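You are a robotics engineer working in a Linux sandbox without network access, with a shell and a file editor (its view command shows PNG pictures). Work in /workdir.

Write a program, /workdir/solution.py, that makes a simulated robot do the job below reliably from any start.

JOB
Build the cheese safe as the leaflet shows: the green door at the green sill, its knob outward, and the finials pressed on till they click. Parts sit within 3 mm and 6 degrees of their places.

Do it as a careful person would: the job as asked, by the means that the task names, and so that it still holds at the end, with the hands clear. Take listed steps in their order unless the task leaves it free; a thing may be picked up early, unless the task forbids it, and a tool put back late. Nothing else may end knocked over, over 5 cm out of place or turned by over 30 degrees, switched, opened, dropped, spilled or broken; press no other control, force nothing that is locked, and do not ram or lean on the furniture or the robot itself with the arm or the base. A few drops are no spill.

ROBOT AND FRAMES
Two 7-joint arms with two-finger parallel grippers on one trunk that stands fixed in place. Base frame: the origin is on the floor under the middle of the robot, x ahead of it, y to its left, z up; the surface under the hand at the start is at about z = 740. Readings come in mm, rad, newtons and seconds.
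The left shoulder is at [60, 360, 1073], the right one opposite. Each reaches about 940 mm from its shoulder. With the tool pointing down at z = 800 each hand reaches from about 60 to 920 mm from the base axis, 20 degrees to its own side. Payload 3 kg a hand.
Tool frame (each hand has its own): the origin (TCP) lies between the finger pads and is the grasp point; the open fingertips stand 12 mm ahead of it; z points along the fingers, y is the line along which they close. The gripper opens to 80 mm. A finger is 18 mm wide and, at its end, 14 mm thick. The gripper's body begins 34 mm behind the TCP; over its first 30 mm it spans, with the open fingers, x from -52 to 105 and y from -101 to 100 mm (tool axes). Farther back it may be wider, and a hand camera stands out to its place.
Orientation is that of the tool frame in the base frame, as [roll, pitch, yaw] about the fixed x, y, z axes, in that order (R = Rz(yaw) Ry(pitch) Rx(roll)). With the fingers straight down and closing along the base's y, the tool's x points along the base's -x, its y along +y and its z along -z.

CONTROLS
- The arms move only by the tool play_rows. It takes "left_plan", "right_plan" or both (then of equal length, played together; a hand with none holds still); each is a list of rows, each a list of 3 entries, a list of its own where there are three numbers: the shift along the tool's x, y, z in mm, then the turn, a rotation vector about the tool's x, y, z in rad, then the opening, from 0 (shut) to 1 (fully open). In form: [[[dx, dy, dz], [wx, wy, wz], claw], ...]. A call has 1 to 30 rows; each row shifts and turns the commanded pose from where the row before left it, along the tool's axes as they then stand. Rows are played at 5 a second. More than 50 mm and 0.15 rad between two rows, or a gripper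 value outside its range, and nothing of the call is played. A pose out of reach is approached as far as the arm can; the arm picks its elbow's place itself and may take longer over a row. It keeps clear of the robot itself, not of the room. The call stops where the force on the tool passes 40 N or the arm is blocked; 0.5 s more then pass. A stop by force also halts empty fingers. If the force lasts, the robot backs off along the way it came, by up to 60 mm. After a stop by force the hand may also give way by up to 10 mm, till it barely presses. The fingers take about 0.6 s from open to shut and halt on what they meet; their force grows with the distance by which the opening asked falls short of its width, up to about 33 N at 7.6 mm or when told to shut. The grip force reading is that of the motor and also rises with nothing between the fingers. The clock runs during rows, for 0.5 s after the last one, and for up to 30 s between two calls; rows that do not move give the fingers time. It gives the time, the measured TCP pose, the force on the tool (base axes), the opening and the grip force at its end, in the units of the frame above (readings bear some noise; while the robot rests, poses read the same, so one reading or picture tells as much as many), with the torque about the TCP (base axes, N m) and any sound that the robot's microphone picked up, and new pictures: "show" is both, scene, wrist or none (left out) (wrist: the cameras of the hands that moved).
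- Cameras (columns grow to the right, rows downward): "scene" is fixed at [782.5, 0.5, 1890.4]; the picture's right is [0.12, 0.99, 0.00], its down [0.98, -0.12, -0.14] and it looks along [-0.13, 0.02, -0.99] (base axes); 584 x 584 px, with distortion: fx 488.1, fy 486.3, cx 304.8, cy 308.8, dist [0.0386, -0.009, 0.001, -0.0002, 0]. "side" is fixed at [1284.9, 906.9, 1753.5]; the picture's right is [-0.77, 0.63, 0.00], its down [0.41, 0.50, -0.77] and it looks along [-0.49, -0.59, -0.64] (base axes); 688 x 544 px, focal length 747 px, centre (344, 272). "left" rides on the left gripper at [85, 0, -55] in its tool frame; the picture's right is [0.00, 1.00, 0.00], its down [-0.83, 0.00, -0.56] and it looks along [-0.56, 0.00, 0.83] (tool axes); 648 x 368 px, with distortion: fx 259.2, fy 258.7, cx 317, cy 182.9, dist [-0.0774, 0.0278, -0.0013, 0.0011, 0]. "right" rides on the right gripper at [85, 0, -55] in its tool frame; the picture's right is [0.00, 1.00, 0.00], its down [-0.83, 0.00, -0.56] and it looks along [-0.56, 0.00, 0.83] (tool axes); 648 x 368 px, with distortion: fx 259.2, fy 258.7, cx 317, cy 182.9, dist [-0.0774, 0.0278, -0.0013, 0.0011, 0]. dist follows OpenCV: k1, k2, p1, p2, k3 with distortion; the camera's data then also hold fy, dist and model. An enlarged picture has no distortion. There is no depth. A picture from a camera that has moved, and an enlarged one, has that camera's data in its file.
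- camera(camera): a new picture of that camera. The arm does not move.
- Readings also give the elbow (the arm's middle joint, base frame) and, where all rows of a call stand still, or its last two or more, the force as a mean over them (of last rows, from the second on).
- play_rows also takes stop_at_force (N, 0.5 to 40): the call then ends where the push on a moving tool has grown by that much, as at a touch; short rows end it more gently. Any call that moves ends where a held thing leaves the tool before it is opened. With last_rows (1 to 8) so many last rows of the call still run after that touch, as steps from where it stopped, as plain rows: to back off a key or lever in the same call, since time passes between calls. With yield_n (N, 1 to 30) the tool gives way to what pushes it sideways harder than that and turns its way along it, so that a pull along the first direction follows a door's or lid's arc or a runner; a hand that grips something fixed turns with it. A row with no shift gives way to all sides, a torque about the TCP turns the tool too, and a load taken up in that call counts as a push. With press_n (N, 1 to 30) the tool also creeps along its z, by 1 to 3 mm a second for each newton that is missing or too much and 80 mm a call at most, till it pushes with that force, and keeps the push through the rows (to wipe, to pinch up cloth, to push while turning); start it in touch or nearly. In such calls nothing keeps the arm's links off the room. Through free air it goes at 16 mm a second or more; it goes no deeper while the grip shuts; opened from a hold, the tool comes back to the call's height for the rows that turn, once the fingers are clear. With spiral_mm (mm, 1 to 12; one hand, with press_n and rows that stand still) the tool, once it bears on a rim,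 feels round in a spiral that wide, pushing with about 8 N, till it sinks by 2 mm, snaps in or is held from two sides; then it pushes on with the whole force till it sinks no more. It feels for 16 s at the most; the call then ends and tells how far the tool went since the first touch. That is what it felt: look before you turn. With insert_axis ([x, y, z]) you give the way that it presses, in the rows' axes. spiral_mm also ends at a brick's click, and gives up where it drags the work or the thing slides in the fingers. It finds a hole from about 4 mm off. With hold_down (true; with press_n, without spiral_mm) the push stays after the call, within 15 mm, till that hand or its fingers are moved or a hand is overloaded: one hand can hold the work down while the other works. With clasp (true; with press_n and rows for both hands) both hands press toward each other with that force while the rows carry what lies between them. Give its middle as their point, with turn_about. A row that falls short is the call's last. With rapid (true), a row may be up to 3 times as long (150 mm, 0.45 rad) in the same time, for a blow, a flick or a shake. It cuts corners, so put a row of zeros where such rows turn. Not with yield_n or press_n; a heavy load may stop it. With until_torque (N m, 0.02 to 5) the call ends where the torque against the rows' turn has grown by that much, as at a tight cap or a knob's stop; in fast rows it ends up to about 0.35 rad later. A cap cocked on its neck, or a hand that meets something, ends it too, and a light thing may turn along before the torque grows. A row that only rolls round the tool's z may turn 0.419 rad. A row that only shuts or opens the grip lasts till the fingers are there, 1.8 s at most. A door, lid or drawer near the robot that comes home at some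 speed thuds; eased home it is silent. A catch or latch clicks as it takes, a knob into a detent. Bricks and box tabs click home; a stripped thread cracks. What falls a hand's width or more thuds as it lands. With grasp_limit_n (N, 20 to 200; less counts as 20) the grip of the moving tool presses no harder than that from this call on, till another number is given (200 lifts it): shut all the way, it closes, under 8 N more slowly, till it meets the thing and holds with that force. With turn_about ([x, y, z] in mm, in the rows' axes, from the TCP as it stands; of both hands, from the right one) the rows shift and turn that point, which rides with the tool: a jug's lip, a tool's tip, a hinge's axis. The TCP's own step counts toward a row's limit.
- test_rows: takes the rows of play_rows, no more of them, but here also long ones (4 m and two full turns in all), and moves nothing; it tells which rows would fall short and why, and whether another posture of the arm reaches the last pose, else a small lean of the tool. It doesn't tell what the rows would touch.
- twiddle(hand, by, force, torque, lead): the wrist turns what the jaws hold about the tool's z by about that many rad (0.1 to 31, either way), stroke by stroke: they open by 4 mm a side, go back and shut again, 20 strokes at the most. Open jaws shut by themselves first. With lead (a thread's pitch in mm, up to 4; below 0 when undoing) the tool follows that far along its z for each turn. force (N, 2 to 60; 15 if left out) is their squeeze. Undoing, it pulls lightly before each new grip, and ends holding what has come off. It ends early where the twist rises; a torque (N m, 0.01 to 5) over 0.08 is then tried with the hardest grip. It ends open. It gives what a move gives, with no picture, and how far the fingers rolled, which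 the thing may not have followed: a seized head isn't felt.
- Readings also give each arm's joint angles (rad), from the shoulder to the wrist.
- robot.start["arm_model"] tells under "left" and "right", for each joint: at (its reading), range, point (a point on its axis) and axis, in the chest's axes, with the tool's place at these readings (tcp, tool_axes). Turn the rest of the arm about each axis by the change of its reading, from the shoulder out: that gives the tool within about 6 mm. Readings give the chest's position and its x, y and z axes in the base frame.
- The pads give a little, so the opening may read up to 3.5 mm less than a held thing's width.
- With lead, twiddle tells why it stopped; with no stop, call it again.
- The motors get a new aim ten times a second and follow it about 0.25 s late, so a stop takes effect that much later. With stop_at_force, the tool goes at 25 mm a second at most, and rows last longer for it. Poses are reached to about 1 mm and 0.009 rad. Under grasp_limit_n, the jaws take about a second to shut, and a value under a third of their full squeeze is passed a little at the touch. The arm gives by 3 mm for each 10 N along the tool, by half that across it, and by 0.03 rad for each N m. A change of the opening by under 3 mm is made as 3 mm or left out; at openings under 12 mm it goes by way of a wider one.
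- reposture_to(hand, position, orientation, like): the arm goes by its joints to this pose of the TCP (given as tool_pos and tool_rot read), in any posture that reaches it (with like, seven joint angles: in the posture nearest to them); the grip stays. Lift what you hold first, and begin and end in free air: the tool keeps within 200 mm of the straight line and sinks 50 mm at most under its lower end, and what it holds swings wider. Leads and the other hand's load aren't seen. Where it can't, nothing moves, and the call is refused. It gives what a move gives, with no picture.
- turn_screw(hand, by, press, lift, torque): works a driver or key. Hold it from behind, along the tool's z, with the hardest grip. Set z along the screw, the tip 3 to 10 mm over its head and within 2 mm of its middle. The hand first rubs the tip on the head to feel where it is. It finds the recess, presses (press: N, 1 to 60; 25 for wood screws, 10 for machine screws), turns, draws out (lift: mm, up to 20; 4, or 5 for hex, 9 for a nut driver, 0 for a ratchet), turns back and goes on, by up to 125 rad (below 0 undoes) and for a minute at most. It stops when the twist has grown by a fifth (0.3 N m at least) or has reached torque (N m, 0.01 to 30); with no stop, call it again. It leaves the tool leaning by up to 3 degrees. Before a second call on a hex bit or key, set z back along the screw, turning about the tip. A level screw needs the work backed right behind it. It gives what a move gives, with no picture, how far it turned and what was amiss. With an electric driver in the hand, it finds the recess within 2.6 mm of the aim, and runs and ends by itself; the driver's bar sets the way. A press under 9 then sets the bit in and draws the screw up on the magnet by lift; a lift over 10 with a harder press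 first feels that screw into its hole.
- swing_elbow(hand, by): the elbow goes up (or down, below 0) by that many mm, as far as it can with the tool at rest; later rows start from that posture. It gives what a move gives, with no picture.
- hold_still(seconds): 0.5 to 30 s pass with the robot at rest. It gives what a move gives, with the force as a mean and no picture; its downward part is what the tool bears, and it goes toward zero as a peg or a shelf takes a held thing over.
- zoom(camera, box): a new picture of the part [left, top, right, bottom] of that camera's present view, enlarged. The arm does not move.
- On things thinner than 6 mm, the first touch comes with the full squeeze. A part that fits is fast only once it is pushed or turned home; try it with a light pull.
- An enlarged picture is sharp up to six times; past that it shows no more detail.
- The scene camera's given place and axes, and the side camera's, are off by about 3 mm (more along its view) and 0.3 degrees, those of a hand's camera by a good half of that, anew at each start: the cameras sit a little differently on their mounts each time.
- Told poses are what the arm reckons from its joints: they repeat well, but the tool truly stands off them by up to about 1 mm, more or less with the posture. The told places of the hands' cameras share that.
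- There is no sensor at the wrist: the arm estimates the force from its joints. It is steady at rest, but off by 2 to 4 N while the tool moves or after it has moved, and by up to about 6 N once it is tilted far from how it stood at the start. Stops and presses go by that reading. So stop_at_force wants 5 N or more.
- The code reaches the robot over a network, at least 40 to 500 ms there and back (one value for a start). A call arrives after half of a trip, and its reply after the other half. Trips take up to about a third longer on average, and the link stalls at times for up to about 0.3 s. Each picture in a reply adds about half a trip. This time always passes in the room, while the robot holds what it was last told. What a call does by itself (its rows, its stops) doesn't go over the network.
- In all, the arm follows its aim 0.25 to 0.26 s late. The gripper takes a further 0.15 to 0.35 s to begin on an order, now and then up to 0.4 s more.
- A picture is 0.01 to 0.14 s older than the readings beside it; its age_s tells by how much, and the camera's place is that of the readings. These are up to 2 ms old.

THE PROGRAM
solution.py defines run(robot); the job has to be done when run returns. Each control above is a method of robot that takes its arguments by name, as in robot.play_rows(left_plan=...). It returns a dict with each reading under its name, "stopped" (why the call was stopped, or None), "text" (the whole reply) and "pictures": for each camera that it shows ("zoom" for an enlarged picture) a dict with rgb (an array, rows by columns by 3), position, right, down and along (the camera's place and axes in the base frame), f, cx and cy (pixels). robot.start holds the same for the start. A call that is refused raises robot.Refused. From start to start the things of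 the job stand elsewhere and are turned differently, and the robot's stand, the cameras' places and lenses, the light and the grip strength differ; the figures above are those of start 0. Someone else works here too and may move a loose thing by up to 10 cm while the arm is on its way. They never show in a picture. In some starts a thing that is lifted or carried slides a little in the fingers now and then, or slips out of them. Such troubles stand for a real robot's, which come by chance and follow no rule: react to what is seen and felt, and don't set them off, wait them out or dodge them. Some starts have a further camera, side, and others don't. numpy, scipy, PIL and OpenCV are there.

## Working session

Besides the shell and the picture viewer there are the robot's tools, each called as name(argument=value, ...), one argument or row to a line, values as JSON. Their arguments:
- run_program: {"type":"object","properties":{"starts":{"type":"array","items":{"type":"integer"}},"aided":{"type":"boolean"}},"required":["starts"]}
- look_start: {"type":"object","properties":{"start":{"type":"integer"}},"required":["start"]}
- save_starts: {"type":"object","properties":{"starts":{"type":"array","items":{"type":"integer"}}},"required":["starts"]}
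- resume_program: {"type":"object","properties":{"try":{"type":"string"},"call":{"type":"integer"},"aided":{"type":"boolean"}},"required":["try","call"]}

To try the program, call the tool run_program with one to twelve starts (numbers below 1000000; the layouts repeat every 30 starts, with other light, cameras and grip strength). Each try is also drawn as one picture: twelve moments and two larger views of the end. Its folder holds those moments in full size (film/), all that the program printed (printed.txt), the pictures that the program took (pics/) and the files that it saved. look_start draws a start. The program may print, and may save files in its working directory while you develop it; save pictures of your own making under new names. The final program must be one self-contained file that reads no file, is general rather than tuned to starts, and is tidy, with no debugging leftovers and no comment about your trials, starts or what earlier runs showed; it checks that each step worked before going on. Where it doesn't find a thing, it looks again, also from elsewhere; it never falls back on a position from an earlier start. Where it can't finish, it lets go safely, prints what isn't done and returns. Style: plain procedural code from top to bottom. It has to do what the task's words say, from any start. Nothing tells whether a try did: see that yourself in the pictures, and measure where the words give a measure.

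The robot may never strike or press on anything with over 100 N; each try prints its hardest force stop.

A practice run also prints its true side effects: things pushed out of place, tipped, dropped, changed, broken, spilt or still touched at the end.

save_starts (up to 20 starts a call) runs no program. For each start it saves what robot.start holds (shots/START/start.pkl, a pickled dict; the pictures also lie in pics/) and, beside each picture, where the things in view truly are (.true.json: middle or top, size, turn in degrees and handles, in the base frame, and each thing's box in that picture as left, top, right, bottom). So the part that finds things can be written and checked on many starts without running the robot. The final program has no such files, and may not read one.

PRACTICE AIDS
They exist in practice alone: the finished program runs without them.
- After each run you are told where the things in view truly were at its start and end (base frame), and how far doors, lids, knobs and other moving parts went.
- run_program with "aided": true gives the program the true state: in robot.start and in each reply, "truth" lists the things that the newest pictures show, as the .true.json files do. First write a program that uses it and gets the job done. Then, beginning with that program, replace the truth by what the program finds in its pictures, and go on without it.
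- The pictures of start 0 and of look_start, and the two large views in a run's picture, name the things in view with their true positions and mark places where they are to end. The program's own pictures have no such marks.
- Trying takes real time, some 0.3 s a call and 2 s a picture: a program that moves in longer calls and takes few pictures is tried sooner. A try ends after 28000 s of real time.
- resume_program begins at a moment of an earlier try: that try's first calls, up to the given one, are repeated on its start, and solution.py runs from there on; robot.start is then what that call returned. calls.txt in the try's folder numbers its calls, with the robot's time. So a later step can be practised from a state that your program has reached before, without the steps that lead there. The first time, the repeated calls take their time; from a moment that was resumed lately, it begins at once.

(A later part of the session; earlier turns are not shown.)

```bash
cd /workdir; cat src/c_search.py src/d_arm.py src/e_motion.py
```

```text
# ---------------------------------------------------------------- searching the table

CELL = 3.0
GRID = np.stack(np.meshgrid(np.arange(150, 1080, CELL), np.arange(-690, 690, CELL), indexing="ij"), -1)
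RIM = 80              # cells of padding round the maps


def from_above(view, z):
    """The picture laid out on the level plane at z, and where it covers that plane."""
    pixels = project(view, np.dstack([GRID, np.full(GRID.shape[:2], z)]))
    return sample(view["rgb"], pixels), inside(view, pixels, 3)


def edge_maps(views, z):
    """For twelve directions: how well the views show an edge that runs that way, in the plane at z."""
    maps = np.zeros((12,) + GRID.shape[:2], np.float32)
    for view in views:
        rgb, seen = from_above(view, z)
        scale = (np.linalg.norm(rgb, axis=-1, keepdims=True) + 50) * 4
        gx, gy = (cv2.Sobel(rgb, cv2.CV_32F, dx, dy) / scale for dx, dy in ((0, 1), (1, 0)))
        xx, xy, yy = (gx * gx).sum(-1), (gx * gy).sum(-1), (gy * gy).sum(-1)
        for k in range(12):
            across = ((yy - xx) * np.cos(k * 30 * DEG) - 2 * xy * np.sin(k * 30 * DEG)) / (xx + yy + 0.07 ** 2)
            across = (np.maximum(across, 0) ** 2 * seen).astype(np.float32)
            maps[k] += across - cv2.blur(across, (11, 11))
    return maps / len(views)


def colour_map(views, z, colour):
    return np.mean([colour(rgb) * seen for rgb, seen in (from_above(view, z) for view in views)], 0).astype(np.float32)


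def peaks_of(score, count, spacing):
    score, cells = score.copy(), []
    for _ in range(count):
        cells.append(np.unravel_index(score.argmax(), score.shape))
        score[np.linalg.norm(GRID - GRID[cells[-1]], axis=-1) < spacing] = -np.inf
    return cells


def search(views, model, rest, yaws, marks=(), colour=green, near=None):
    """A few poses at which a thing may be that rests like rest, turned by one of the yaws; the likeliest first.
    marks are points on it that have the colour; near is a point and a radius."""
    edges = carry(rest, model["edges"])
    edges = edges[np.abs(edges[:, 0, 2] - edges[:, 1, 2]) < 1]
    ways = edges[:, 1] - edges[:, 0]
    lengths = np.linalg.norm(ways, axis=1)
    places = np.linspace(0, lengths.sum(), 600, endpoint=False)
    which = np.searchsorted(np.cumsum(lengths), places, side="right")
    points = edges[which, 1] - unit(ways[which]) * (np.cumsum(lengths)[which] - places)[:, None]
    shown = np.flatnonzero(~hidden(9000 * UP, points + 2 * UP, [(pose, half + 1) for pose, half in placed(rest, model["boxes"])]))
    shown = shown[np.linspace(0, len(shown) - 1, 110).astype(int)]
    points, angles = points[shown], np.arctan2(ways[which[shown], 1], ways[which[shown], 0]) / DEG
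    marks = carry(rest, np.reshape(marks, (-1, 3)))
    edge_planes = {z: np.pad(edge_maps(views, z), ((0, 0), (RIM, RIM), (RIM, RIM))) for z in set(np.rint(points[:, 2] / 2) * 2)}
    mark_planes = {z: np.pad(colour_map(views, z, colour), RIM) for z in set(marks[:, 2])}
    rows, columns = GRID.shape[:2]
    best, best_yaw = np.full((rows, columns), -np.inf), np.zeros((rows, columns))
    for yaw in yaws:
        layers = [edge_planes[np.rint(p[2] / 2) * 2][int(np.rint((a + yaw) / 15)) % 12] for p, a in zip(points, angles)]
        layers += [mark_planes[p[2]] for p in marks]
        cells = np.rint(carry(turn("z", yaw), np.vstack([points, marks]))[:, :2] / CELL).astype(int) + RIM
        sums = np.zeros((2, rows, columns), np.float32)
        for k, (layer, (i, j)) in enumerate(zip(layers, cells)):
            sums[int(k >= len(points))] += layer[i:i + rows, j:j + columns]
        score = sums[0] / len(points) * (0.3 + sums[1] / len(marks) if len(marks) else 1)
        best_yaw[score > best] = yaw
        best = np.maximum(best, score)
    if near:
        best[np.linalg.norm(GRID - near[0][:2], axis=-1) > near[1]] = -np.inf
    return [shift(*GRID[cell], 0) @ turn("z", best_yaw[cell]) @ rest for cell in peaks_of(best, 4, 20)]


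def colour_at(views, points, colour=green, boxes=()):
    """The mean of a colour measure at the points, over all views that see them."""
    values = [[]]
    for view in views:
        pixels = project(view, points)
        seen = inside(view, pixels) & ~hidden(view["pose"][:3, 3], points, list(boxes) + view.get("hiders", []))
        values.append(colour(sample(view["rgb"], pixels[None]))[0, seen])
    values = np.concatenate(values)
    return values.mean() if len(values) else 0.0


def green_spots(views, z, boxes):
    """The middles of finial-sized green spots near the plane at z that do not lie behind one of the boxes."""
    total, count = np.zeros((2,) + GRID.shape[:2], np.float32)
    points = np.dstack([GRID, np.full(GRID.shape[:2], z)])
    for view in views:
        rgb, seen = from_above(view, z)
        value = green(rgb) * seen
        cells = np.nonzero(cv2.dilate(value, np.ones((3, 3))) > 0.3)
        seen[cells] &= ~hidden(view["pose"][:3, 3], points[cells], list(boxes) + view.get("hiders", []))
        total += value * seen
        count += seen
    value = total / np.maximum(count, 1.5)
    score = cv2.GaussianBlur(value, (0, 0), 2) - cv2.GaussianBlur(value, (0, 0), 8)
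    return [points[cell] for cell in peaks_of(score, 8, 22) if score[cell] > 0.2]


def green_patch(view, point):
    """The green patch of the picture that lies nearest to the point, as a mask, or None."""
    mask = cv2.morphologyEx((green(cv2.GaussianBlur(view["rgb"], (0, 0), 1.2)) > 0.3).astype(np.uint8), cv2.MORPH_CLOSE, np.ones((7, 7)))
    count, labels, stats, middles = cv2.connectedComponentsWithStats(mask)
    scale = view["f"][0] / np.linalg.norm(point - view["pose"][:3, 3])
    fitting = [k for k in range(1, count) if 200 < stats[k, cv2.CC_STAT_AREA] / scale ** 2 < 2200]
    if not fitting:
        return None
    return labels == min(fitting, key=lambda k: np.linalg.norm(middles[k] - project(view, point)))


def finial_overlap(view, mask, pose):
    """How well a finial at this pose would cover the mask, from 0 to 1."""
    rims = project(view, carry(pose, FINIAL_RIMS)) / 4
    drawn = np.zeros(mask.shape, np.uint8)
    for k in range(len(rims) - 1):
        cv2.fillConvexPoly(drawn, cv2.convexHull((rims[k:k + 2].reshape(-1, 2) * 16 - 8).astype(np.int32)), 1, shift=4)
    return (drawn & mask).sum() / max((drawn | mask).sum(), 1)


def finial_in(views, point):
    """The pose of the finial that the views show near the point, however it lies, or None."""
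    masks = [green_patch(view, point) for view in views]
    if any(mask is None for mask in masks):
        return None
    lines = [sight_line(view, np.argwhere(mask).mean(0)[::-1] + 0.5) for view, mask in zip(views, masks)]
    across = [np.eye(3) - np.outer(line, line) for line in lines]
    middle = np.linalg.solve(sum(across) + 1e-3 * np.eye(3), sum(a @ view["pose"][:3, 3] for a, view in zip(across, views)) + 1e-3 * point)
    masks = [mask[2::4, 2::4].astype(np.uint8) for mask in masks]
    poses = [along((turn("z", yaw) @ turn("y", tip))[:3, 2], middle) @ shift(*-FINIAL_MIDDLE)
             for tip in range(0, 181, 15) for yaw in range(0, 360, 15 if 0 < tip < 180 else 360)]
    poses.sort(key=lambda pose: -sum(finial_overlap(view, mask, pose) for view, mask in zip(views, masks)))
    flipped = [pose @ shift(*FINIAL_MIDDLE) @ turn("x", 180) @ shift(*-FINIAL_MIDDLE) for pose in poses[:2]]
    fits = [fit(views, FINIAL, pose, (3, 3, 3, 12, 12, 0), pose @ shift(*FINIAL_MIDDLE)) for pose in poses[:3] + flipped]
    pose, support = max(fits, key=lambda found: found[1])
    return pose if support > 0.35 else None


def agreement(views, model, pose, others=()):
    """The number of the model's edge points that the views bear out, less a toll on each one."""
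    _, found, strengths = edge_evidence(views, model, pose, pose, np.full(6, 1e-6), others, most=5000)
    return ((strengths * np.exp(-0.5 * (found / 1.5) ** 2)).max(1) - 0.35).sum()


# ---------------------------------------------------------------- the arms' reach and room

HANDS = ("left", "right")
STATE = {}            # the robot, its last reading, and what is kept for each hand
THINGS = {}           # name -> kind, pose, and the thing or hand that bears it
REST_POSTURE = np.array([0.0, 0.0, 0.0, 1.9, 0.0, 1.2, -0.8])
HIGH = TABLE + 330    # where an empty hand travels
CLEAR = TABLE + 250   # where its fingers are over everything but the leaflet
DOWN = turn("y", 180)  # fingers down, camera toward the robot
NEAR = 30.0           # gaps wider than this are not worked out


def arm_model(start, hand):
    model, chest = start["arm_model"][hand], frame(np.array(start["chest axes"]).T, start["chest position"])
    return {"at": np.array(model["at"]), "range": np.array(model["range"]), "points": carry(chest, model["point"]),
            "axes": unit(model["axis"]) @ chest[:3, :3].T, "tool": chest @ frame(np.array(model["tool_axes"]).T, model["tcp"])}


def arm_at(arm, postures):
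    """For n postures: a point on each joint's axis, the axes, and the tool's pose."""
    angles = (postures - arm["at"])[..., None, None]
    cross = np.cross(np.eye(3), arm["axes"][:, None])
    joints = np.tile(np.eye(4), (len(postures), 7, 1, 1))
    joints[..., :3, :3] += np.sin(angles) * cross + (1 - np.cos(angles)) * (cross @ cross)
    joints[..., :3, 3] = arm["points"] - (joints[..., :3, :3] @ arm["points"][..., None])[..., 0]
    for k in range(1, 7):
        joints[:, k] = joints[:, k - 1] @ joints[:, k]
    points = (joints[..., :3, :3] @ arm["points"][..., None])[..., 0] + joints[..., :3, 3]
    return points, (joints[..., :3, :3] @ arm["axes"][..., None])[..., 0], joints[:, 6] @ arm["tool"]


def follow(arm, postures, poses, rounds, toward=None):
    """The postures that reach the poses with the least joint motion (or nearest to toward), and by how many mm they miss."""
    for k in range(rounds + 1):
        points, axes, tools = arm_at(arm, postures)
        spin = Rotation.from_matrix(poses[:, :3, :3] @ tools[:, :3, :3].transpose(0, 2, 1)).as_rotvec()
        error = np.hstack([(poses[:, :3, 3] - tools[:, :3, 3]) / 1000, spin])
        if k == rounds:
            return postures, np.linalg.norm(error * [1000, 1000, 1000, 200, 200, 200], axis=1)
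        columns = np.concatenate([np.cross(axes, tools[:, None, :3, 3] - points) / 1000, axes], 2)
        drift = 0.3 * (toward - postures) * [1, 1, 1, 0, 1, 0, 0] if toward is not None and k < rounds - 3 else 0 * postures
        wanted = error[..., None] - columns.transpose(0, 2, 1) @ drift[..., None]
        step = drift + (columns @ np.linalg.solve(columns.transpose(0, 2, 1) @ columns + 1e-4 * np.eye(6), wanted))[..., 0]
        step /= np.maximum(np.abs(step).max(1, keepdims=True) / 0.6, 1)
        postures = np.clip(postures + step, *arm["range"].T)


def strain(arm, postures, miss):
    """A cost for postures near a joint's end or full stretch; infinite where they will not do."""
    room = np.minimum(postures - arm["range"][:, 0], arm["range"][:, 1] - postures)
    room[:, 3] = np.minimum(room[:, 3], postures[:, 3] - 0.6)
    room[:, 6] -= 0.15
    cost = (np.maximum(0.6 - room, 0) ** 2).sum(1) * 8
    return np.where((miss < 2) & (room.min(1) > 0.13), cost, np.inf)


def postures_for(arm, poses):
    """For each pose a few postures, the elbow further in or out and the wrist either way round, and their strain."""
    seeds = np.array([REST_POSTURE + [-0.6 * swing, 0.3, swing, -0.2, 0, 0, roll] for swing in (0, -0.8, 0.8) for roll in (-1.5, 1.5)])
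    seeds = np.tile(seeds, (len(poses), 1))
    postures, miss = follow(arm, seeds, np.repeat(poses, 6, 0), 16, seeds)
    cost = strain(arm, postures, miss) + 0.3 * postures[:, 2] ** 2 + 0.1 * postures[:, 4] ** 2
    return postures.reshape(-1, 6, 7), cost.reshape(-1, 6)


def gaps(poses, boxes, obstacles):
    """For each pose, the least gap between the boxes that ride on it and the obstacles (below 0: they overlap)."""
    least = np.full(len(poses), NEAR)
    a, half_a = poses[:, None] @ np.array([b[0] for b in boxes]), np.array([b[1] for b in boxes])
    b, half_b = np.array([b[0] for b in obstacles]), np.array([b[1] for b in obstacles])
    span_a, span_b = (np.abs(a[..., :3, :3]) @ half_a[..., None])[..., 0], (np.abs(b[:, :3, :3]) @ half_b[..., None])[..., 0]
    n, i, j = np.nonzero((np.abs(a[:, :, None, :3, 3] - b[:, :3, 3]) < span_a[:, :, None] + span_b + NEAR).all(-1))
    own, other = a[n, i, :3, :3], b[j, :3, :3]
    own_axes, other_axes = own.transpose(0, 2, 1), other.transpose(0, 2, 1)
    axes = unit(np.concatenate([own_axes, other_axes, np.cross(own_axes[:, :, None], other_axes[:, None]).reshape(-1, 9, 3)], 1))
    gap = (np.abs(axes @ (a[n, i, :3, 3] - b[j, :3, 3])[..., None]) - np.abs(axes @ own) @ half_a[i, :, None]
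           - np.abs(axes @ other) @ half_b[j, :, None])[..., 0]
    np.minimum.at(least, n, np.where(np.abs(axes).sum(-1) > 0.5, gap, -np.inf).max(1))
    return least


def link_gaps(arm, postures, obstacles):
    """The least gap between the obstacles and the wrist and forearm."""
    points, axes, tools = arm_at(arm, postures)
    least = np.full(len(postures), NEAR)
    for z, link in ((tools[:, :3, 2], box((-135, 135), (-55, 55), (-55, 55))),
                    (unit(points[:, 4] - points[:, 3]), box((-60, 60), (-125, 125), (-420, 55)))):
        y = unit(axes[:, 5] - z * (axes[:, 5] * z).sum(1, keepdims=True))
        poses = np.tile(np.eye(4), (len(postures), 1, 1))
        poses[:, :3] = np.stack([np.cross(y, z), y, z, points[:, 5]], -1)
        least = np.minimum(least, gaps(poses, [link], obstacles))
    return least


def obstacles_but(*names):
    things = [t for name, t in THINGS.items() if name not in names and t["on"] not in HANDS]
    return [box((200, 1400), (-900, 900), (TABLE - 100, TABLE))] + [b for t in things for b in placed(t["pose"], SHAPES[t["kind"]]["bulk"])]


def sweep(a, b, long_way, count):
    """count poses on the way from a to b, which turns about the upright the short or the long way round."""
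    spin = Rotation.from_matrix(b[:3, :3] @ a[:3, :3].T)
    z, w = spin.as_quat()[2:]
    yaw = (2 * np.arctan2(z, w) + np.pi) % (2 * np.pi) - np.pi
    tip = (Rotation.from_rotvec(-yaw * UP) * spin).as_rotvec()
    yaw -= 2 * np.pi * np.copysign(long_way, yaw)
    parts = np.arange(1, count + 1)[:, None] / count
    poses = np.tile(np.eye(4), (count, 1, 1))
    poses[:, :3, :3] = (Rotation.from_rotvec(parts * yaw * UP) * Rotation.from_rotvec(parts * tip)).as_matrix() @ a[:3, :3]
    poses[:, :3, 3] = a[:3, 3] + parts * (b[:3, 3] - a[:3, 3])
    return poses


def at_height(pose, z):
    return raised(pose, z - pose[2, 3])


def aloft(hand, pose):
    """The pose raised to travelling height and, far out, drawn in toward the shoulder."""
    out = (pose[:3, 3] - STATE["arm"][hand]["points"][1]) * [1, 1, 0]
    return shift(*-unit(out) * np.clip(np.linalg.norm(out) - 660, 0, 90)) @ at_height(pose, HIGH + 80 * (lean(pose @ DOWN) > 45))


def hand_gaps(poses, opening, obstacles):
    """The least gap round the hand as it comes down on each pose; the fingers may come closer than its body."""
    way = np.concatenate([shift(0, 0, height) @ poses for height in (0, 15, 35, 60, 90)])
    least = np.minimum(gaps(way, PALM, obstacles), gaps(way, finger_boxes(opening), obstacles) + 3)
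    return least.reshape(5, -1).min(0)


def pose_costs(hand, poses, opening, obstacles):
    """What it costs this hand to stand at each pose."""
    gap = hand_gaps(poses, opening, obstacles)
    free = np.flatnonzero(gap > 4)
    cost = np.full(len(poses), np.inf)
    if len(free):
        postures, costs = postures_for(STATE["arm"][hand], poses[free])
        found = np.isfinite(costs)
        costs[found] += np.where(link_gaps(STATE["arm"][hand], postures[found], obstacles) > 10, 0, np.inf)
        cost[free] = costs.min(1) + 4 / gap[free]
    return cost


def path_costs(hand, postures, paths, obstacles):
    """What it costs to follow each path of poses from its posture, as the arm would."""
    arm, cost = STATE["arm"][hand], np.zeros(len(paths))
    for k in range(paths.shape[1]):
        live = np.flatnonzero(np.isfinite(cost))
        if len(live):
            postures[live], miss = follow(arm, postures[live], paths[live, k], 3)
            gap = link_gaps(arm, postures[live], obstacles)
            cost[live] = np.where(gap > 10, np.maximum(cost[live], strain(arm, postures[live], miss)), np.inf)
    return cost


def carrying_height(name, option):
    """The tool's height at which the gripped thing passes over all others but the leaflet."""
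    corners = carry(inverse(option["grip"]), corners_of(SHAPES[THINGS[name]["kind"]]["bulk"]))
    hangs = -min((corners @ option[end][2, :3]).min() for end in ("pick", "place"))
    return max(corners_of(obstacles_but(name, "leaflet"))[:, 2].max() + 15 + hangs, CLEAR + 10)


def carry_plans(name, grips, goals, thick, spare):
    """Yields ways to take a thing to one of the goals, the easiest first. The jaws open by spare more than thick.
    grips: (cost, the tool's pose on the thing, the thing's turns that leave it looking the same); goals: (cost, pose, label)."""
    obstacles, thing, options = obstacles_but(name), THINGS[name], []
    for hand in HANDS if goals else ():
        for grip_cost, grip, turns in grips:
            picks = thing["pose"] @ turns @ grip
            places = np.concatenate([goal @ turns @ grip for _, goal, _ in goals])
            pick_costs = pose_costs(hand, picks, thick + spare, obstacles)
            if not np.isfinite(pick_costs).any():
                continue
            costs = grip_cost + pick_costs[:, None] + pose_costs(hand, places, thick + spare, obstacles)
            costs += np.repeat([cost for cost, _, _ in goals], len(turns))
            costs += 0.1 * (3 - np.einsum("aij,bij->ab", picks[:, :3, :3], places[:, :3, :3]))
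            for a, b in zip(*np.nonzero(np.isfinite(costs))):
                options.append({"cost": costs[a, b], "hand": hand, "grip": grip, "pick": picks[a], "place": places[b],
                                "label": goals[b // len(turns)][2], "thick": thick, "opening": thick + spare})
    options.sort(key=lambda option: option["cost"])
    for first in range(0, min(len(options), 400), 40):
        plans = [plan for hand in HANDS for plan in with_paths(name, [o for o in options[first:first + 40] if o["hand"] == hand])]
        yield from sorted(plans, key=lambda plan: plan["cost"])[:4]


def with_paths(name, options):
    """Those options (of one hand) that can be carried through, each with its first posture and its way."""
    if not options:
        return []
    hand, obstacles, plans = options[0]["hand"], obstacles_but(name), []
    postures, costs = postures_for(STATE["arm"][hand], np.array([aloft(hand, option["pick"]) for option in options]))
    for number, option in enumerate(options):
        high = carrying_height(name, option)
        lifted, over = at_height(option["pick"], high), at_height(option["place"], high)
        load = placed(inverse(option["grip"]), SHAPES[THINGS[name]["kind"]]["bulk"])
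        for long_way in (0, 1):
            across = sweep(lifted, over, long_way, 14)
            if gaps(across, PALM + load, obstacles).min() > 10:
                stops = [aloft(hand, lifted), at_height(lifted, CLEAR), option["pick"], lifted, over, option["place"], at_height(over, CLEAR), aloft(hand, over)]
                path = np.concatenate([across if a is lifted else sweep(a, b, 0, 2) for a, b in zip(stops, stops[1:])])
                plans += [dict(option, number=number, posture=posture, high=high, across=across, path=path, cost=option["cost"] + 0.3 * cost + long_way)
                          for posture, cost in zip(postures[number], costs[number]) if np.isfinite(cost)]
    if not plans:
        return []
    costs = path_costs(hand, np.array([plan["posture"] for plan in plans]), np.array([plan["path"] for plan in plans]), obstacles)
    plans = [dict(plan, cost=plan["cost"] + cost) for plan, cost in zip(plans, costs) if np.isfinite(cost)]
    return list({plan["number"]: plan for plan in sorted(plans, key=lambda plan: -plan["cost"])}.values())


# ---------------------------------------------------------------- moving and looking

FAST, SLOW, GENTLE = 45.0, 9.0, 3.0   # mm a row


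class Trouble(Exception):
    """A step did not go as it should."""


def reading(hand, what):
    return STATE["reading"][f"{hand}_{what}"]


def tool(hand):
    return frame(Rotation.from_euler("xyz", reading(hand, "tool_rot")).as_matrix(), reading(hand, "tool_pos"))


def set_pose(name, pose):
    """Notes where a thing is, and takes along what it bears."""
    change = pose @ inverse(THINGS[name]["pose"])
    THINGS[name]["pose"] = pose
    for other, thing in THINGS.items():
        if thing["on"] == name:
            set_pose(other, change @ thing["pose"])


def held_by(hand):
    return next((name for name, thing in THINGS.items() if thing["on"] == hand), None)


def note(hand, reply, aim=None):
    """Takes in a reply. Rows start from the commanded pose, which readings tell only roughly, so it is reckoned along."""
    before = tool(hand)
    STATE["reading"] = reply
    STATE["clicks"] += any(word in str(reply.get("heard")) for word in ("snap", "click"))
    now = tool(hand)
    if held_by(hand):
        set_pose(held_by(hand), now @ inverse(before) @ THINGS[held_by(hand)]["pose"])
    if aim is not None and reading(hand, "force")[2] > 7:
        STATE["aim"][hand] = aim
    elif aim is None or np.abs(now[:3, 3] - aim[:3, 3]).max() > 1.1 or apart(now, aim)[1] > 0.8:
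        STATE["aim"][hand] = now
    else:
        STATE["aim"][hand] = shift(*(0.2 * (now[:3, 3] - aim[:3, 3]))) @ aim


def play(hand, poses, step=FAST, rests=1, **options):
    """Leads the tool through the poses; gives why it was stopped, or None."""
    claw, at, rows, aims = STATE["opening"][hand] / OPEN, STATE["aim"][hand], [], []
    for pose in poses:
        mm, degrees = apart(at, pose)
        count = int(max(1, np.ceil(mm / step), np.ceil(degrees / min(step / 4, 8))))
        way, spin = (pose[:3, 3] - at[:3, 3]) / count, rotvec(at[:3, :3].T @ pose[:3, :3]) / count
        for _ in range(count):
            rows.append([(at[:3, :3].T @ way).tolist(), spin.tolist(), claw])
            at = frame(at[:3, :3] @ Rotation.from_rotvec(spin).as_matrix(), at[:3, 3] + way)
            aims.append(at)
    rows += [[[0, 0, 0], [0, 0, 0], claw]] * rests
    aims += [at] * rests
    for first in range(0, len(rows), 30):
        reply = STATE["robot"].play_rows(**{f"{hand}_plan": rows[first:first + 30]}, **options)
        free = not reply["stopped"] and "press_n" not in options and "yield_n" not in options
        note(hand, reply, aims[first:first + 30][-1] if free else None)
        if reply["stopped"]:
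            return reply["stopped"]
    return None


def reaches(hand, poses):
    """Whether the arm says that it can follow the poses from where it stands."""
    steps = [inverse(a) @ b for a, b in zip([STATE["aim"][hand], *poses], poses)]
    reply = STATE["robot"].test_rows(**{f"{hand}_plan": [[s[:3, 3].tolist(), rotvec(s[:3, :3]).tolist(), 1] for s in steps]})
    return "short by" not in reply["text"]


def move(hand, *poses, step=FAST):
    """A move through free air."""
    stopped = play(hand, poses, step)
    if not stopped and apart(tool(hand), poses[-1])[0] > 3:
        stopped = play(hand, poses[-1:], step)
    if stopped or apart(tool(hand), poses[-1])[0] > 6:
        raise Trouble(f"the {hand} hand did not get where it should: {stopped or 'it fell short'}")


def feel_to(hand, pose, force, step=4.0):
    """A slow move that ends at a touch; gives how many mm were left."""
    play(hand, [pose], step, stop_at_force=force)
    return apart(tool(hand), pose)[0]


def set_jaws(hand, opening):
    STATE["opening"][hand] = opening
    play(hand, [], rests=2)


def rise(hand, z, step=FAST):
    if STATE["aim"][hand][2, 3] < z - 1:
        move(hand, at_height(STATE["aim"][hand], z), step=step)


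def travel(hand, pose, posture=None):
    """Takes an empty hand, high over everything, to a pose in a fresh posture."""
    start = STATE["aim"][hand]
    if start[2, 3] < aloft(hand, start)[2, 3] - 3:
        play(hand, [at_height(start, max(start[2, 3], CLEAR)), aloft(hand, start)])
    if tool(hand)[2, 3] < HIGH - 25:
        raise Trouble(f"the {hand} hand cannot rise")
    if abs(reading(hand, "width") - STATE["opening"][hand]) > 5:
        set_jaws(hand, STATE["opening"][hand])
    if posture is None:
        postures, costs = postures_for(STATE["arm"][hand], pose[None])
        posture = postures[0, costs.argmin()]
    try:
        note(hand, STATE["robot"].reposture_to(
            hand=hand, position=pose[:3, 3].tolist(), like=posture.tolist(),
            orientation=Rotation.from_matrix(pose[:3, :3]).as_euler("xyz").tolist()))
    except STATE["robot"].Refused:
        move(hand, pose)
    if apart(tool(hand), pose)[0] > 6:
        raise Trouble(f"the {hand} hand did not get where it should: {STATE['reading']['stopped']}")


def park(hand):
    pose = shift(350, 650 if hand == "left" else -650, HIGH + 80) @ DOWN
    if apart(tool(hand), pose)[0] > 20:
        travel(hand, pose)


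def other_hand(hand):
    return HANDS[hand == "left"]


def camera_view(camera):
    """What the camera would see now, without a picture."""
    view = STATE["camera"][camera]
    return dict(view, pose=tool(camera) @ view["pose"]) if camera in HANDS else view


def look(camera, points=None):
    """A new picture; with points, an enlarged one of the part that holds them."""
    if points is None:
        picture = STATE["robot"].camera(camera=camera)["pictures"][camera]
    else:
        view = camera_view(camera)
        pixels = np.clip(project(view, points), 0, view["size"])
        half = np.minimum(np.maximum(np.ptp(pixels, axis=0), view["size"] / 6) / 2, view["size"] / 2)
        middle = np.clip((pixels.min(0) + pixels.max(0)) / 2, half, view["size"] - half)
        corners = [int(round(v)) for v in (*(middle - half), *(middle + half))]
        picture = STATE["robot"].zoom(camera=camera, box=corners)["pictures"]["zoom"]
    view = as_view(picture, STATE["correction"].get(camera, (0, 0, 0)))
    view["hands"] = [b for hand in HANDS for b in placed(tool(hand), finger_boxes(reading(hand, "width")) + (PALM if hand != camera else []))]
    view["hiders"] = view["hands"] + [b for name in map(held_by, HANDS) if name for b in boxes_of(name)]
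    return view


def boxes_of(name, which="bulk"):
    return placed(THINGS[name]["pose"], SHAPES[THINGS[name]["kind"]][which])


def room_of(name, margin=0):
    """The corners of the room that a thing takes, with a margin round it."""
    return corners_of([(pose, half + margin) for pose, half in boxes_of(name)])


def look_round(points, count, hands=HANDS):
    """Enlarged pictures of the points from several sides, by the hand that gets there most easily."""
    middle, obstacles = points.mean(0), obstacles_but()
    poses = np.array([shift(middle[0], middle[1], max(HIGH, middle[2] + 170)) @ turn("z", yaw) @ shift(-back, 0, 0) @ DOWN
                      for yaw in range(0, 360, 30) for back in (-20, 40, 120)])
    eyes = carry_each(poses, STATE["camera"]["left"]["pose"][:3, 3])
    blockers = [b for b in obstacles if not hidden(middle, middle[None] + 1e-3, [(b[0], b[1] + 8)])[0]]
    unseen = np.array([hidden(eye, (points + middle) / 2, blockers).mean() for eye in eyes])
    costs = {hand: pose_costs(hand, poses, OPEN, obstacles) + 6 * unseen for hand in hands}
    hand = min(hands, key=lambda h: np.sort(np.minimum(costs[h], 9))[:12].sum())
    cost, views = costs[hand], []
    park(other_hand(hand))
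    STATE["opening"][hand] = OPEN
    for _ in range(count):
        best = np.argmin(cost + np.array([apart(tool(hand), pose)[1] for pose in poses]) / 400)
        if not np.isfinite(cost[best]):
            raise Trouble("no hand can look there")
        travel(hand, poses[best])
        views.append(look(hand, points))
        cost = cost + 20 * np.maximum(0.55 - np.linalg.norm(unit(eyes - middle) - unit(eyes[best] - middle), axis=1), 0)
    return views


def calibrate(hand):
    """Finds from the hand's own fingers how far its camera sits off the told place."""
    model = shape([(FINGER_EDGES + [0, reading(hand, "width") / 2, 0]) * [1, side, 1] for side in (-1, 1)])
    view = look(hand, carry(tool(hand), np.concatenate([model["edges"][:, 0] + d for d in (-6, 6)])))
    seen, support = fit([dict(view, hiders=[])], model, tool(hand), (5, 5, 5, 0, 0, 0))
    if support > 0.45:
        STATE["correction"][hand] = (tool(hand)[:3, 3] - seen[:3, 3]) @ view["pose"][:3, :3]


def begin(robot):
    STATE.update(robot=robot, reading=robot.start, correction={}, camera={}, clicks=0)
    THINGS.clear()
    STATE["arm"] = {hand: arm_model(robot.start, hand) for hand in HANDS}
    STATE["aim"] = {hand: tool(hand) for hand in HANDS}
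    STATE["opening"] = {hand: OPEN for hand in HANDS}
    for camera, picture in robot.start["pictures"].items():
        view = as_view(picture)
        STATE["camera"][camera] = dict(view, pose=inverse(tool(camera)) @ view["pose"]) if camera in HANDS else view
```

```bash
cd /workdir; cat src/f_find.py
```

```text
# ---------------------------------------------------------------- finding the things

# How each large thing is searched for: its shape, its height, its turns, and points on it of a known colour.
FULL_RACK = combined([(RACK, np.eye(4))] + [(model, shift(x, y, z)) for x in RACK_SLOTS for model, y, z in ((POST, 100, 26), (PANEL, -40, 12))])
SEARCHES = {
    "floor": (FLOOR, FLOOR_THICK, 360, [(97, y, 0) for y in range(-44, 45, 11)], cool),
    "roof": (ROOF, BOARD_THICK + 10, 90, [(x, y, 55) for x in (-7, 7) for y in (-7, 7)], green),
    "rack": (FULL_RACK, 0, 360, [(RACK_SLOTS[-1], y, 145) for y in range(-100, 21, 20)], green),
    "board": (BOARD, 0, 180, [], green),
    "leaflet": (LEAFLET, 0, 360, [(96 - 134 * k, y, 264 * k) for k in (0.1, 0.5, 0.9) for y in (-195, -100, 0, 100, 195)], white)}


def add_thing(name, kind, pose, on=None):
    THINGS[name] = {"kind": kind, "pose": pose, "on": on}


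def named(*kinds):
    return [name for name, thing in THINGS.items() if thing["kind"] in kinds]


def built():
    return [name for name, thing in THINGS.items() if "seat" in thing]


def boxes_but(*names):
    """The boxes of all things that stand about, but these."""
    return [b for name, thing in THINGS.items() if name not in names + ("leaflet",) and thing["on"] not in HANDS for b in boxes_of(name)]


def survey(round_number=0):
    """Pictures of the whole table from both hands, which then stand aside, and from the fixed cameras."""
    views = []
    for hand, side in zip(HANDS, (1, -1)):
        park(other_hand(hand))
        STATE["opening"][hand] = OPEN
        for x, yaw in ((520, 0), (660, -160 * side)):
            travel(hand, shift(x, side * (200 + 90 * (round_number % 3)), HIGH + 110) @ turn("z", yaw) @ DOWN)
            views.append(look(hand))
        park(hand)
    return views + [look(camera) for camera in STATE["camera"] if camera not in HANDS]


def find(kind, views, near=None):
    """The pose of a large thing, or None."""
    model, height, turns, marks, colour = SEARCHES[kind]
    found = []
    for guess in search(views, model, shift(0, 0, TABLE + height), range(0, turns, 3), marks, colour, near):
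        pose, support = fit(views, model, guess, (8, 8, 3, 0, 0, 4))
        if support > 0.34 and (not marks or colour_at(views, carry(pose, marks), colour) > 0.35):
            found.append((support, pose))
    return max(found, key=lambda f: f[0])[1] if found else None


def find_finials(views):
    """Notes roughly where the loose finials are."""
    for name in named("finial"):
        if name not in built():
            del THINGS[name]
    sill = placed(THINGS["floor"]["pose"], [box((84, 110), (-55, 55), (-8, 8))])
    green_things = [(pose, half + 3) for name in named("door", "roof", "leaflet", "finial") for pose, half in boxes_of(name)]
    spots = green_spots(views, TABLE + 23, sill + green_things)
    for name, spot in zip([f"finial {k}" for k in range(1, 5) if f"finial {k}" not in THINGS], spots):
        add_thing(name, "finial", shift(*(spot - FINIAL_MIDDLE)))


def find_everything():
    for round_number in range(3):
        views = survey(round_number)
        poses = {kind: find(kind, views) for kind in ("floor", "roof", "rack")}
        if all(pose is not None for pose in poses.values()):
            break
    else:
        raise Trouble("the floor, the roof and the rack were not all found")
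    for kind, radius in (("board", 130), ("leaflet", 400)):
        poses[kind] = find(kind, views, (poses["roof"][:3, 3], radius))
    if poses["board"] is not None and carry(inverse(poses["board"]), poses["roof"][:3, 3])[0] > 0:
        poses["board"] = poses["board"] @ turn("z", 180)
    for kind, pose in poses.items():
        if pose is not None:
            add_thing(kind, kind, pose)
    for k, x in enumerate(RACK_SLOTS, 1):
        add_thing(f"post {k}", "post", poses["rack"] @ shift(x, 100, 26), "rack")
        add_thing(*((f"panel {k}", "panel") if k < 4 else ("door", "door")), poses["rack"] @ shift(x, -40, 12), "rack")
    find_finials(views)


def refit(name, views, spread, axes=None):
    """Puts right what is noted of a thing that should be about where it was."""
    thing = THINGS[name]
    if thing["on"] in HANDS:
        views = [dict(view, hiders=view["hands"]) for view in views]
    pose, support = fit(views, SHAPES[thing["kind"]], thing["pose"], spread, axes, boxes_but(name))
    if support < 0.3:
        raise Trouble(f"the {name} is not where it was")
    set_pose(name, pose)


def refit_safe(views, spread=(5, 5, 2, 0, 0, 2.5)):
    floor = THINGS["floor"]["pose"]
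    parts = ["floor"] + built()
    model = combined([(SHAPES[THINGS[name]["kind"]], inverse(floor) @ THINGS[name]["pose"]) for name in parts])
    pose, support = fit(views, model, floor, spread, None, boxes_but(*parts))
    if support < 0.3:
        raise Trouble("the safe is not where it was")
    set_pose("floor", pose)


def read_grooves(name, views):
    """Fits a standing post and finds which way its grooves face."""
    pose, others = THINGS[name]["pose"], boxes_but(name)
    fits = [fit(views, POST, pose @ turn("z", yaw), (6, 6, 3, 0, 0, 3), None, others) for yaw in (0, 90, 180, 270)]
    pose, support = max(fits, key=lambda found: agreement(views, POST, found[0], others))
    if support < 0.3:
        raise Trouble(f"the {name} is not where it was")
    set_pose(name, pose)


def top_under(point, boxes):
    """The height of the first thing that lies under the point."""
    for z in np.arange(point[2], TABLE, -0.5):
        if any((np.abs(carry(inverse(pose), [point[0], point[1], z])) <= half).all() for pose, half in boxes):
            return z
    return TABLE


def rest_finial(name):
    """Puts right the height and the lean of a finial that stands or lies on something level."""
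    pose = THINGS[name]["pose"]
    middle, axis = carry(pose, FINIAL_MIDDLE), pose[:3, 2]
    level_axis, height = (UP, FINIAL_MIDDLE[2]) if lean(pose) < 12 else (unit(axis * [1, 1, 0]), 12)
    z = top_under(middle, [b for other in named("floor", "roof", "rack", "board") for b in boxes_of(other, "boxes")]) + height
    if axis @ level_axis > np.cos(12 * DEG) and abs(middle[2] - z) < 6:
        middle[2], axis = z, level_axis
    set_pose(name, along(axis, middle, -UP if axis[2] < 1 else (1, 0, 0)) @ shift(*-FINIAL_MIDDLE))


def inspect_finial(name):
    """Finds from two sides how a loose finial lies."""
    middle = carry(THINGS[name]["pose"], FINIAL_MIDDLE)
    pose = finial_in(look_round(middle + corners_of([box((-38, 38), (-38, 38), (-20, 20))]), 2), middle)
    if pose is None:
        raise Trouble(f"the {name} is not where it was")
    set_pose(name, pose)
    rest_finial(name)
```

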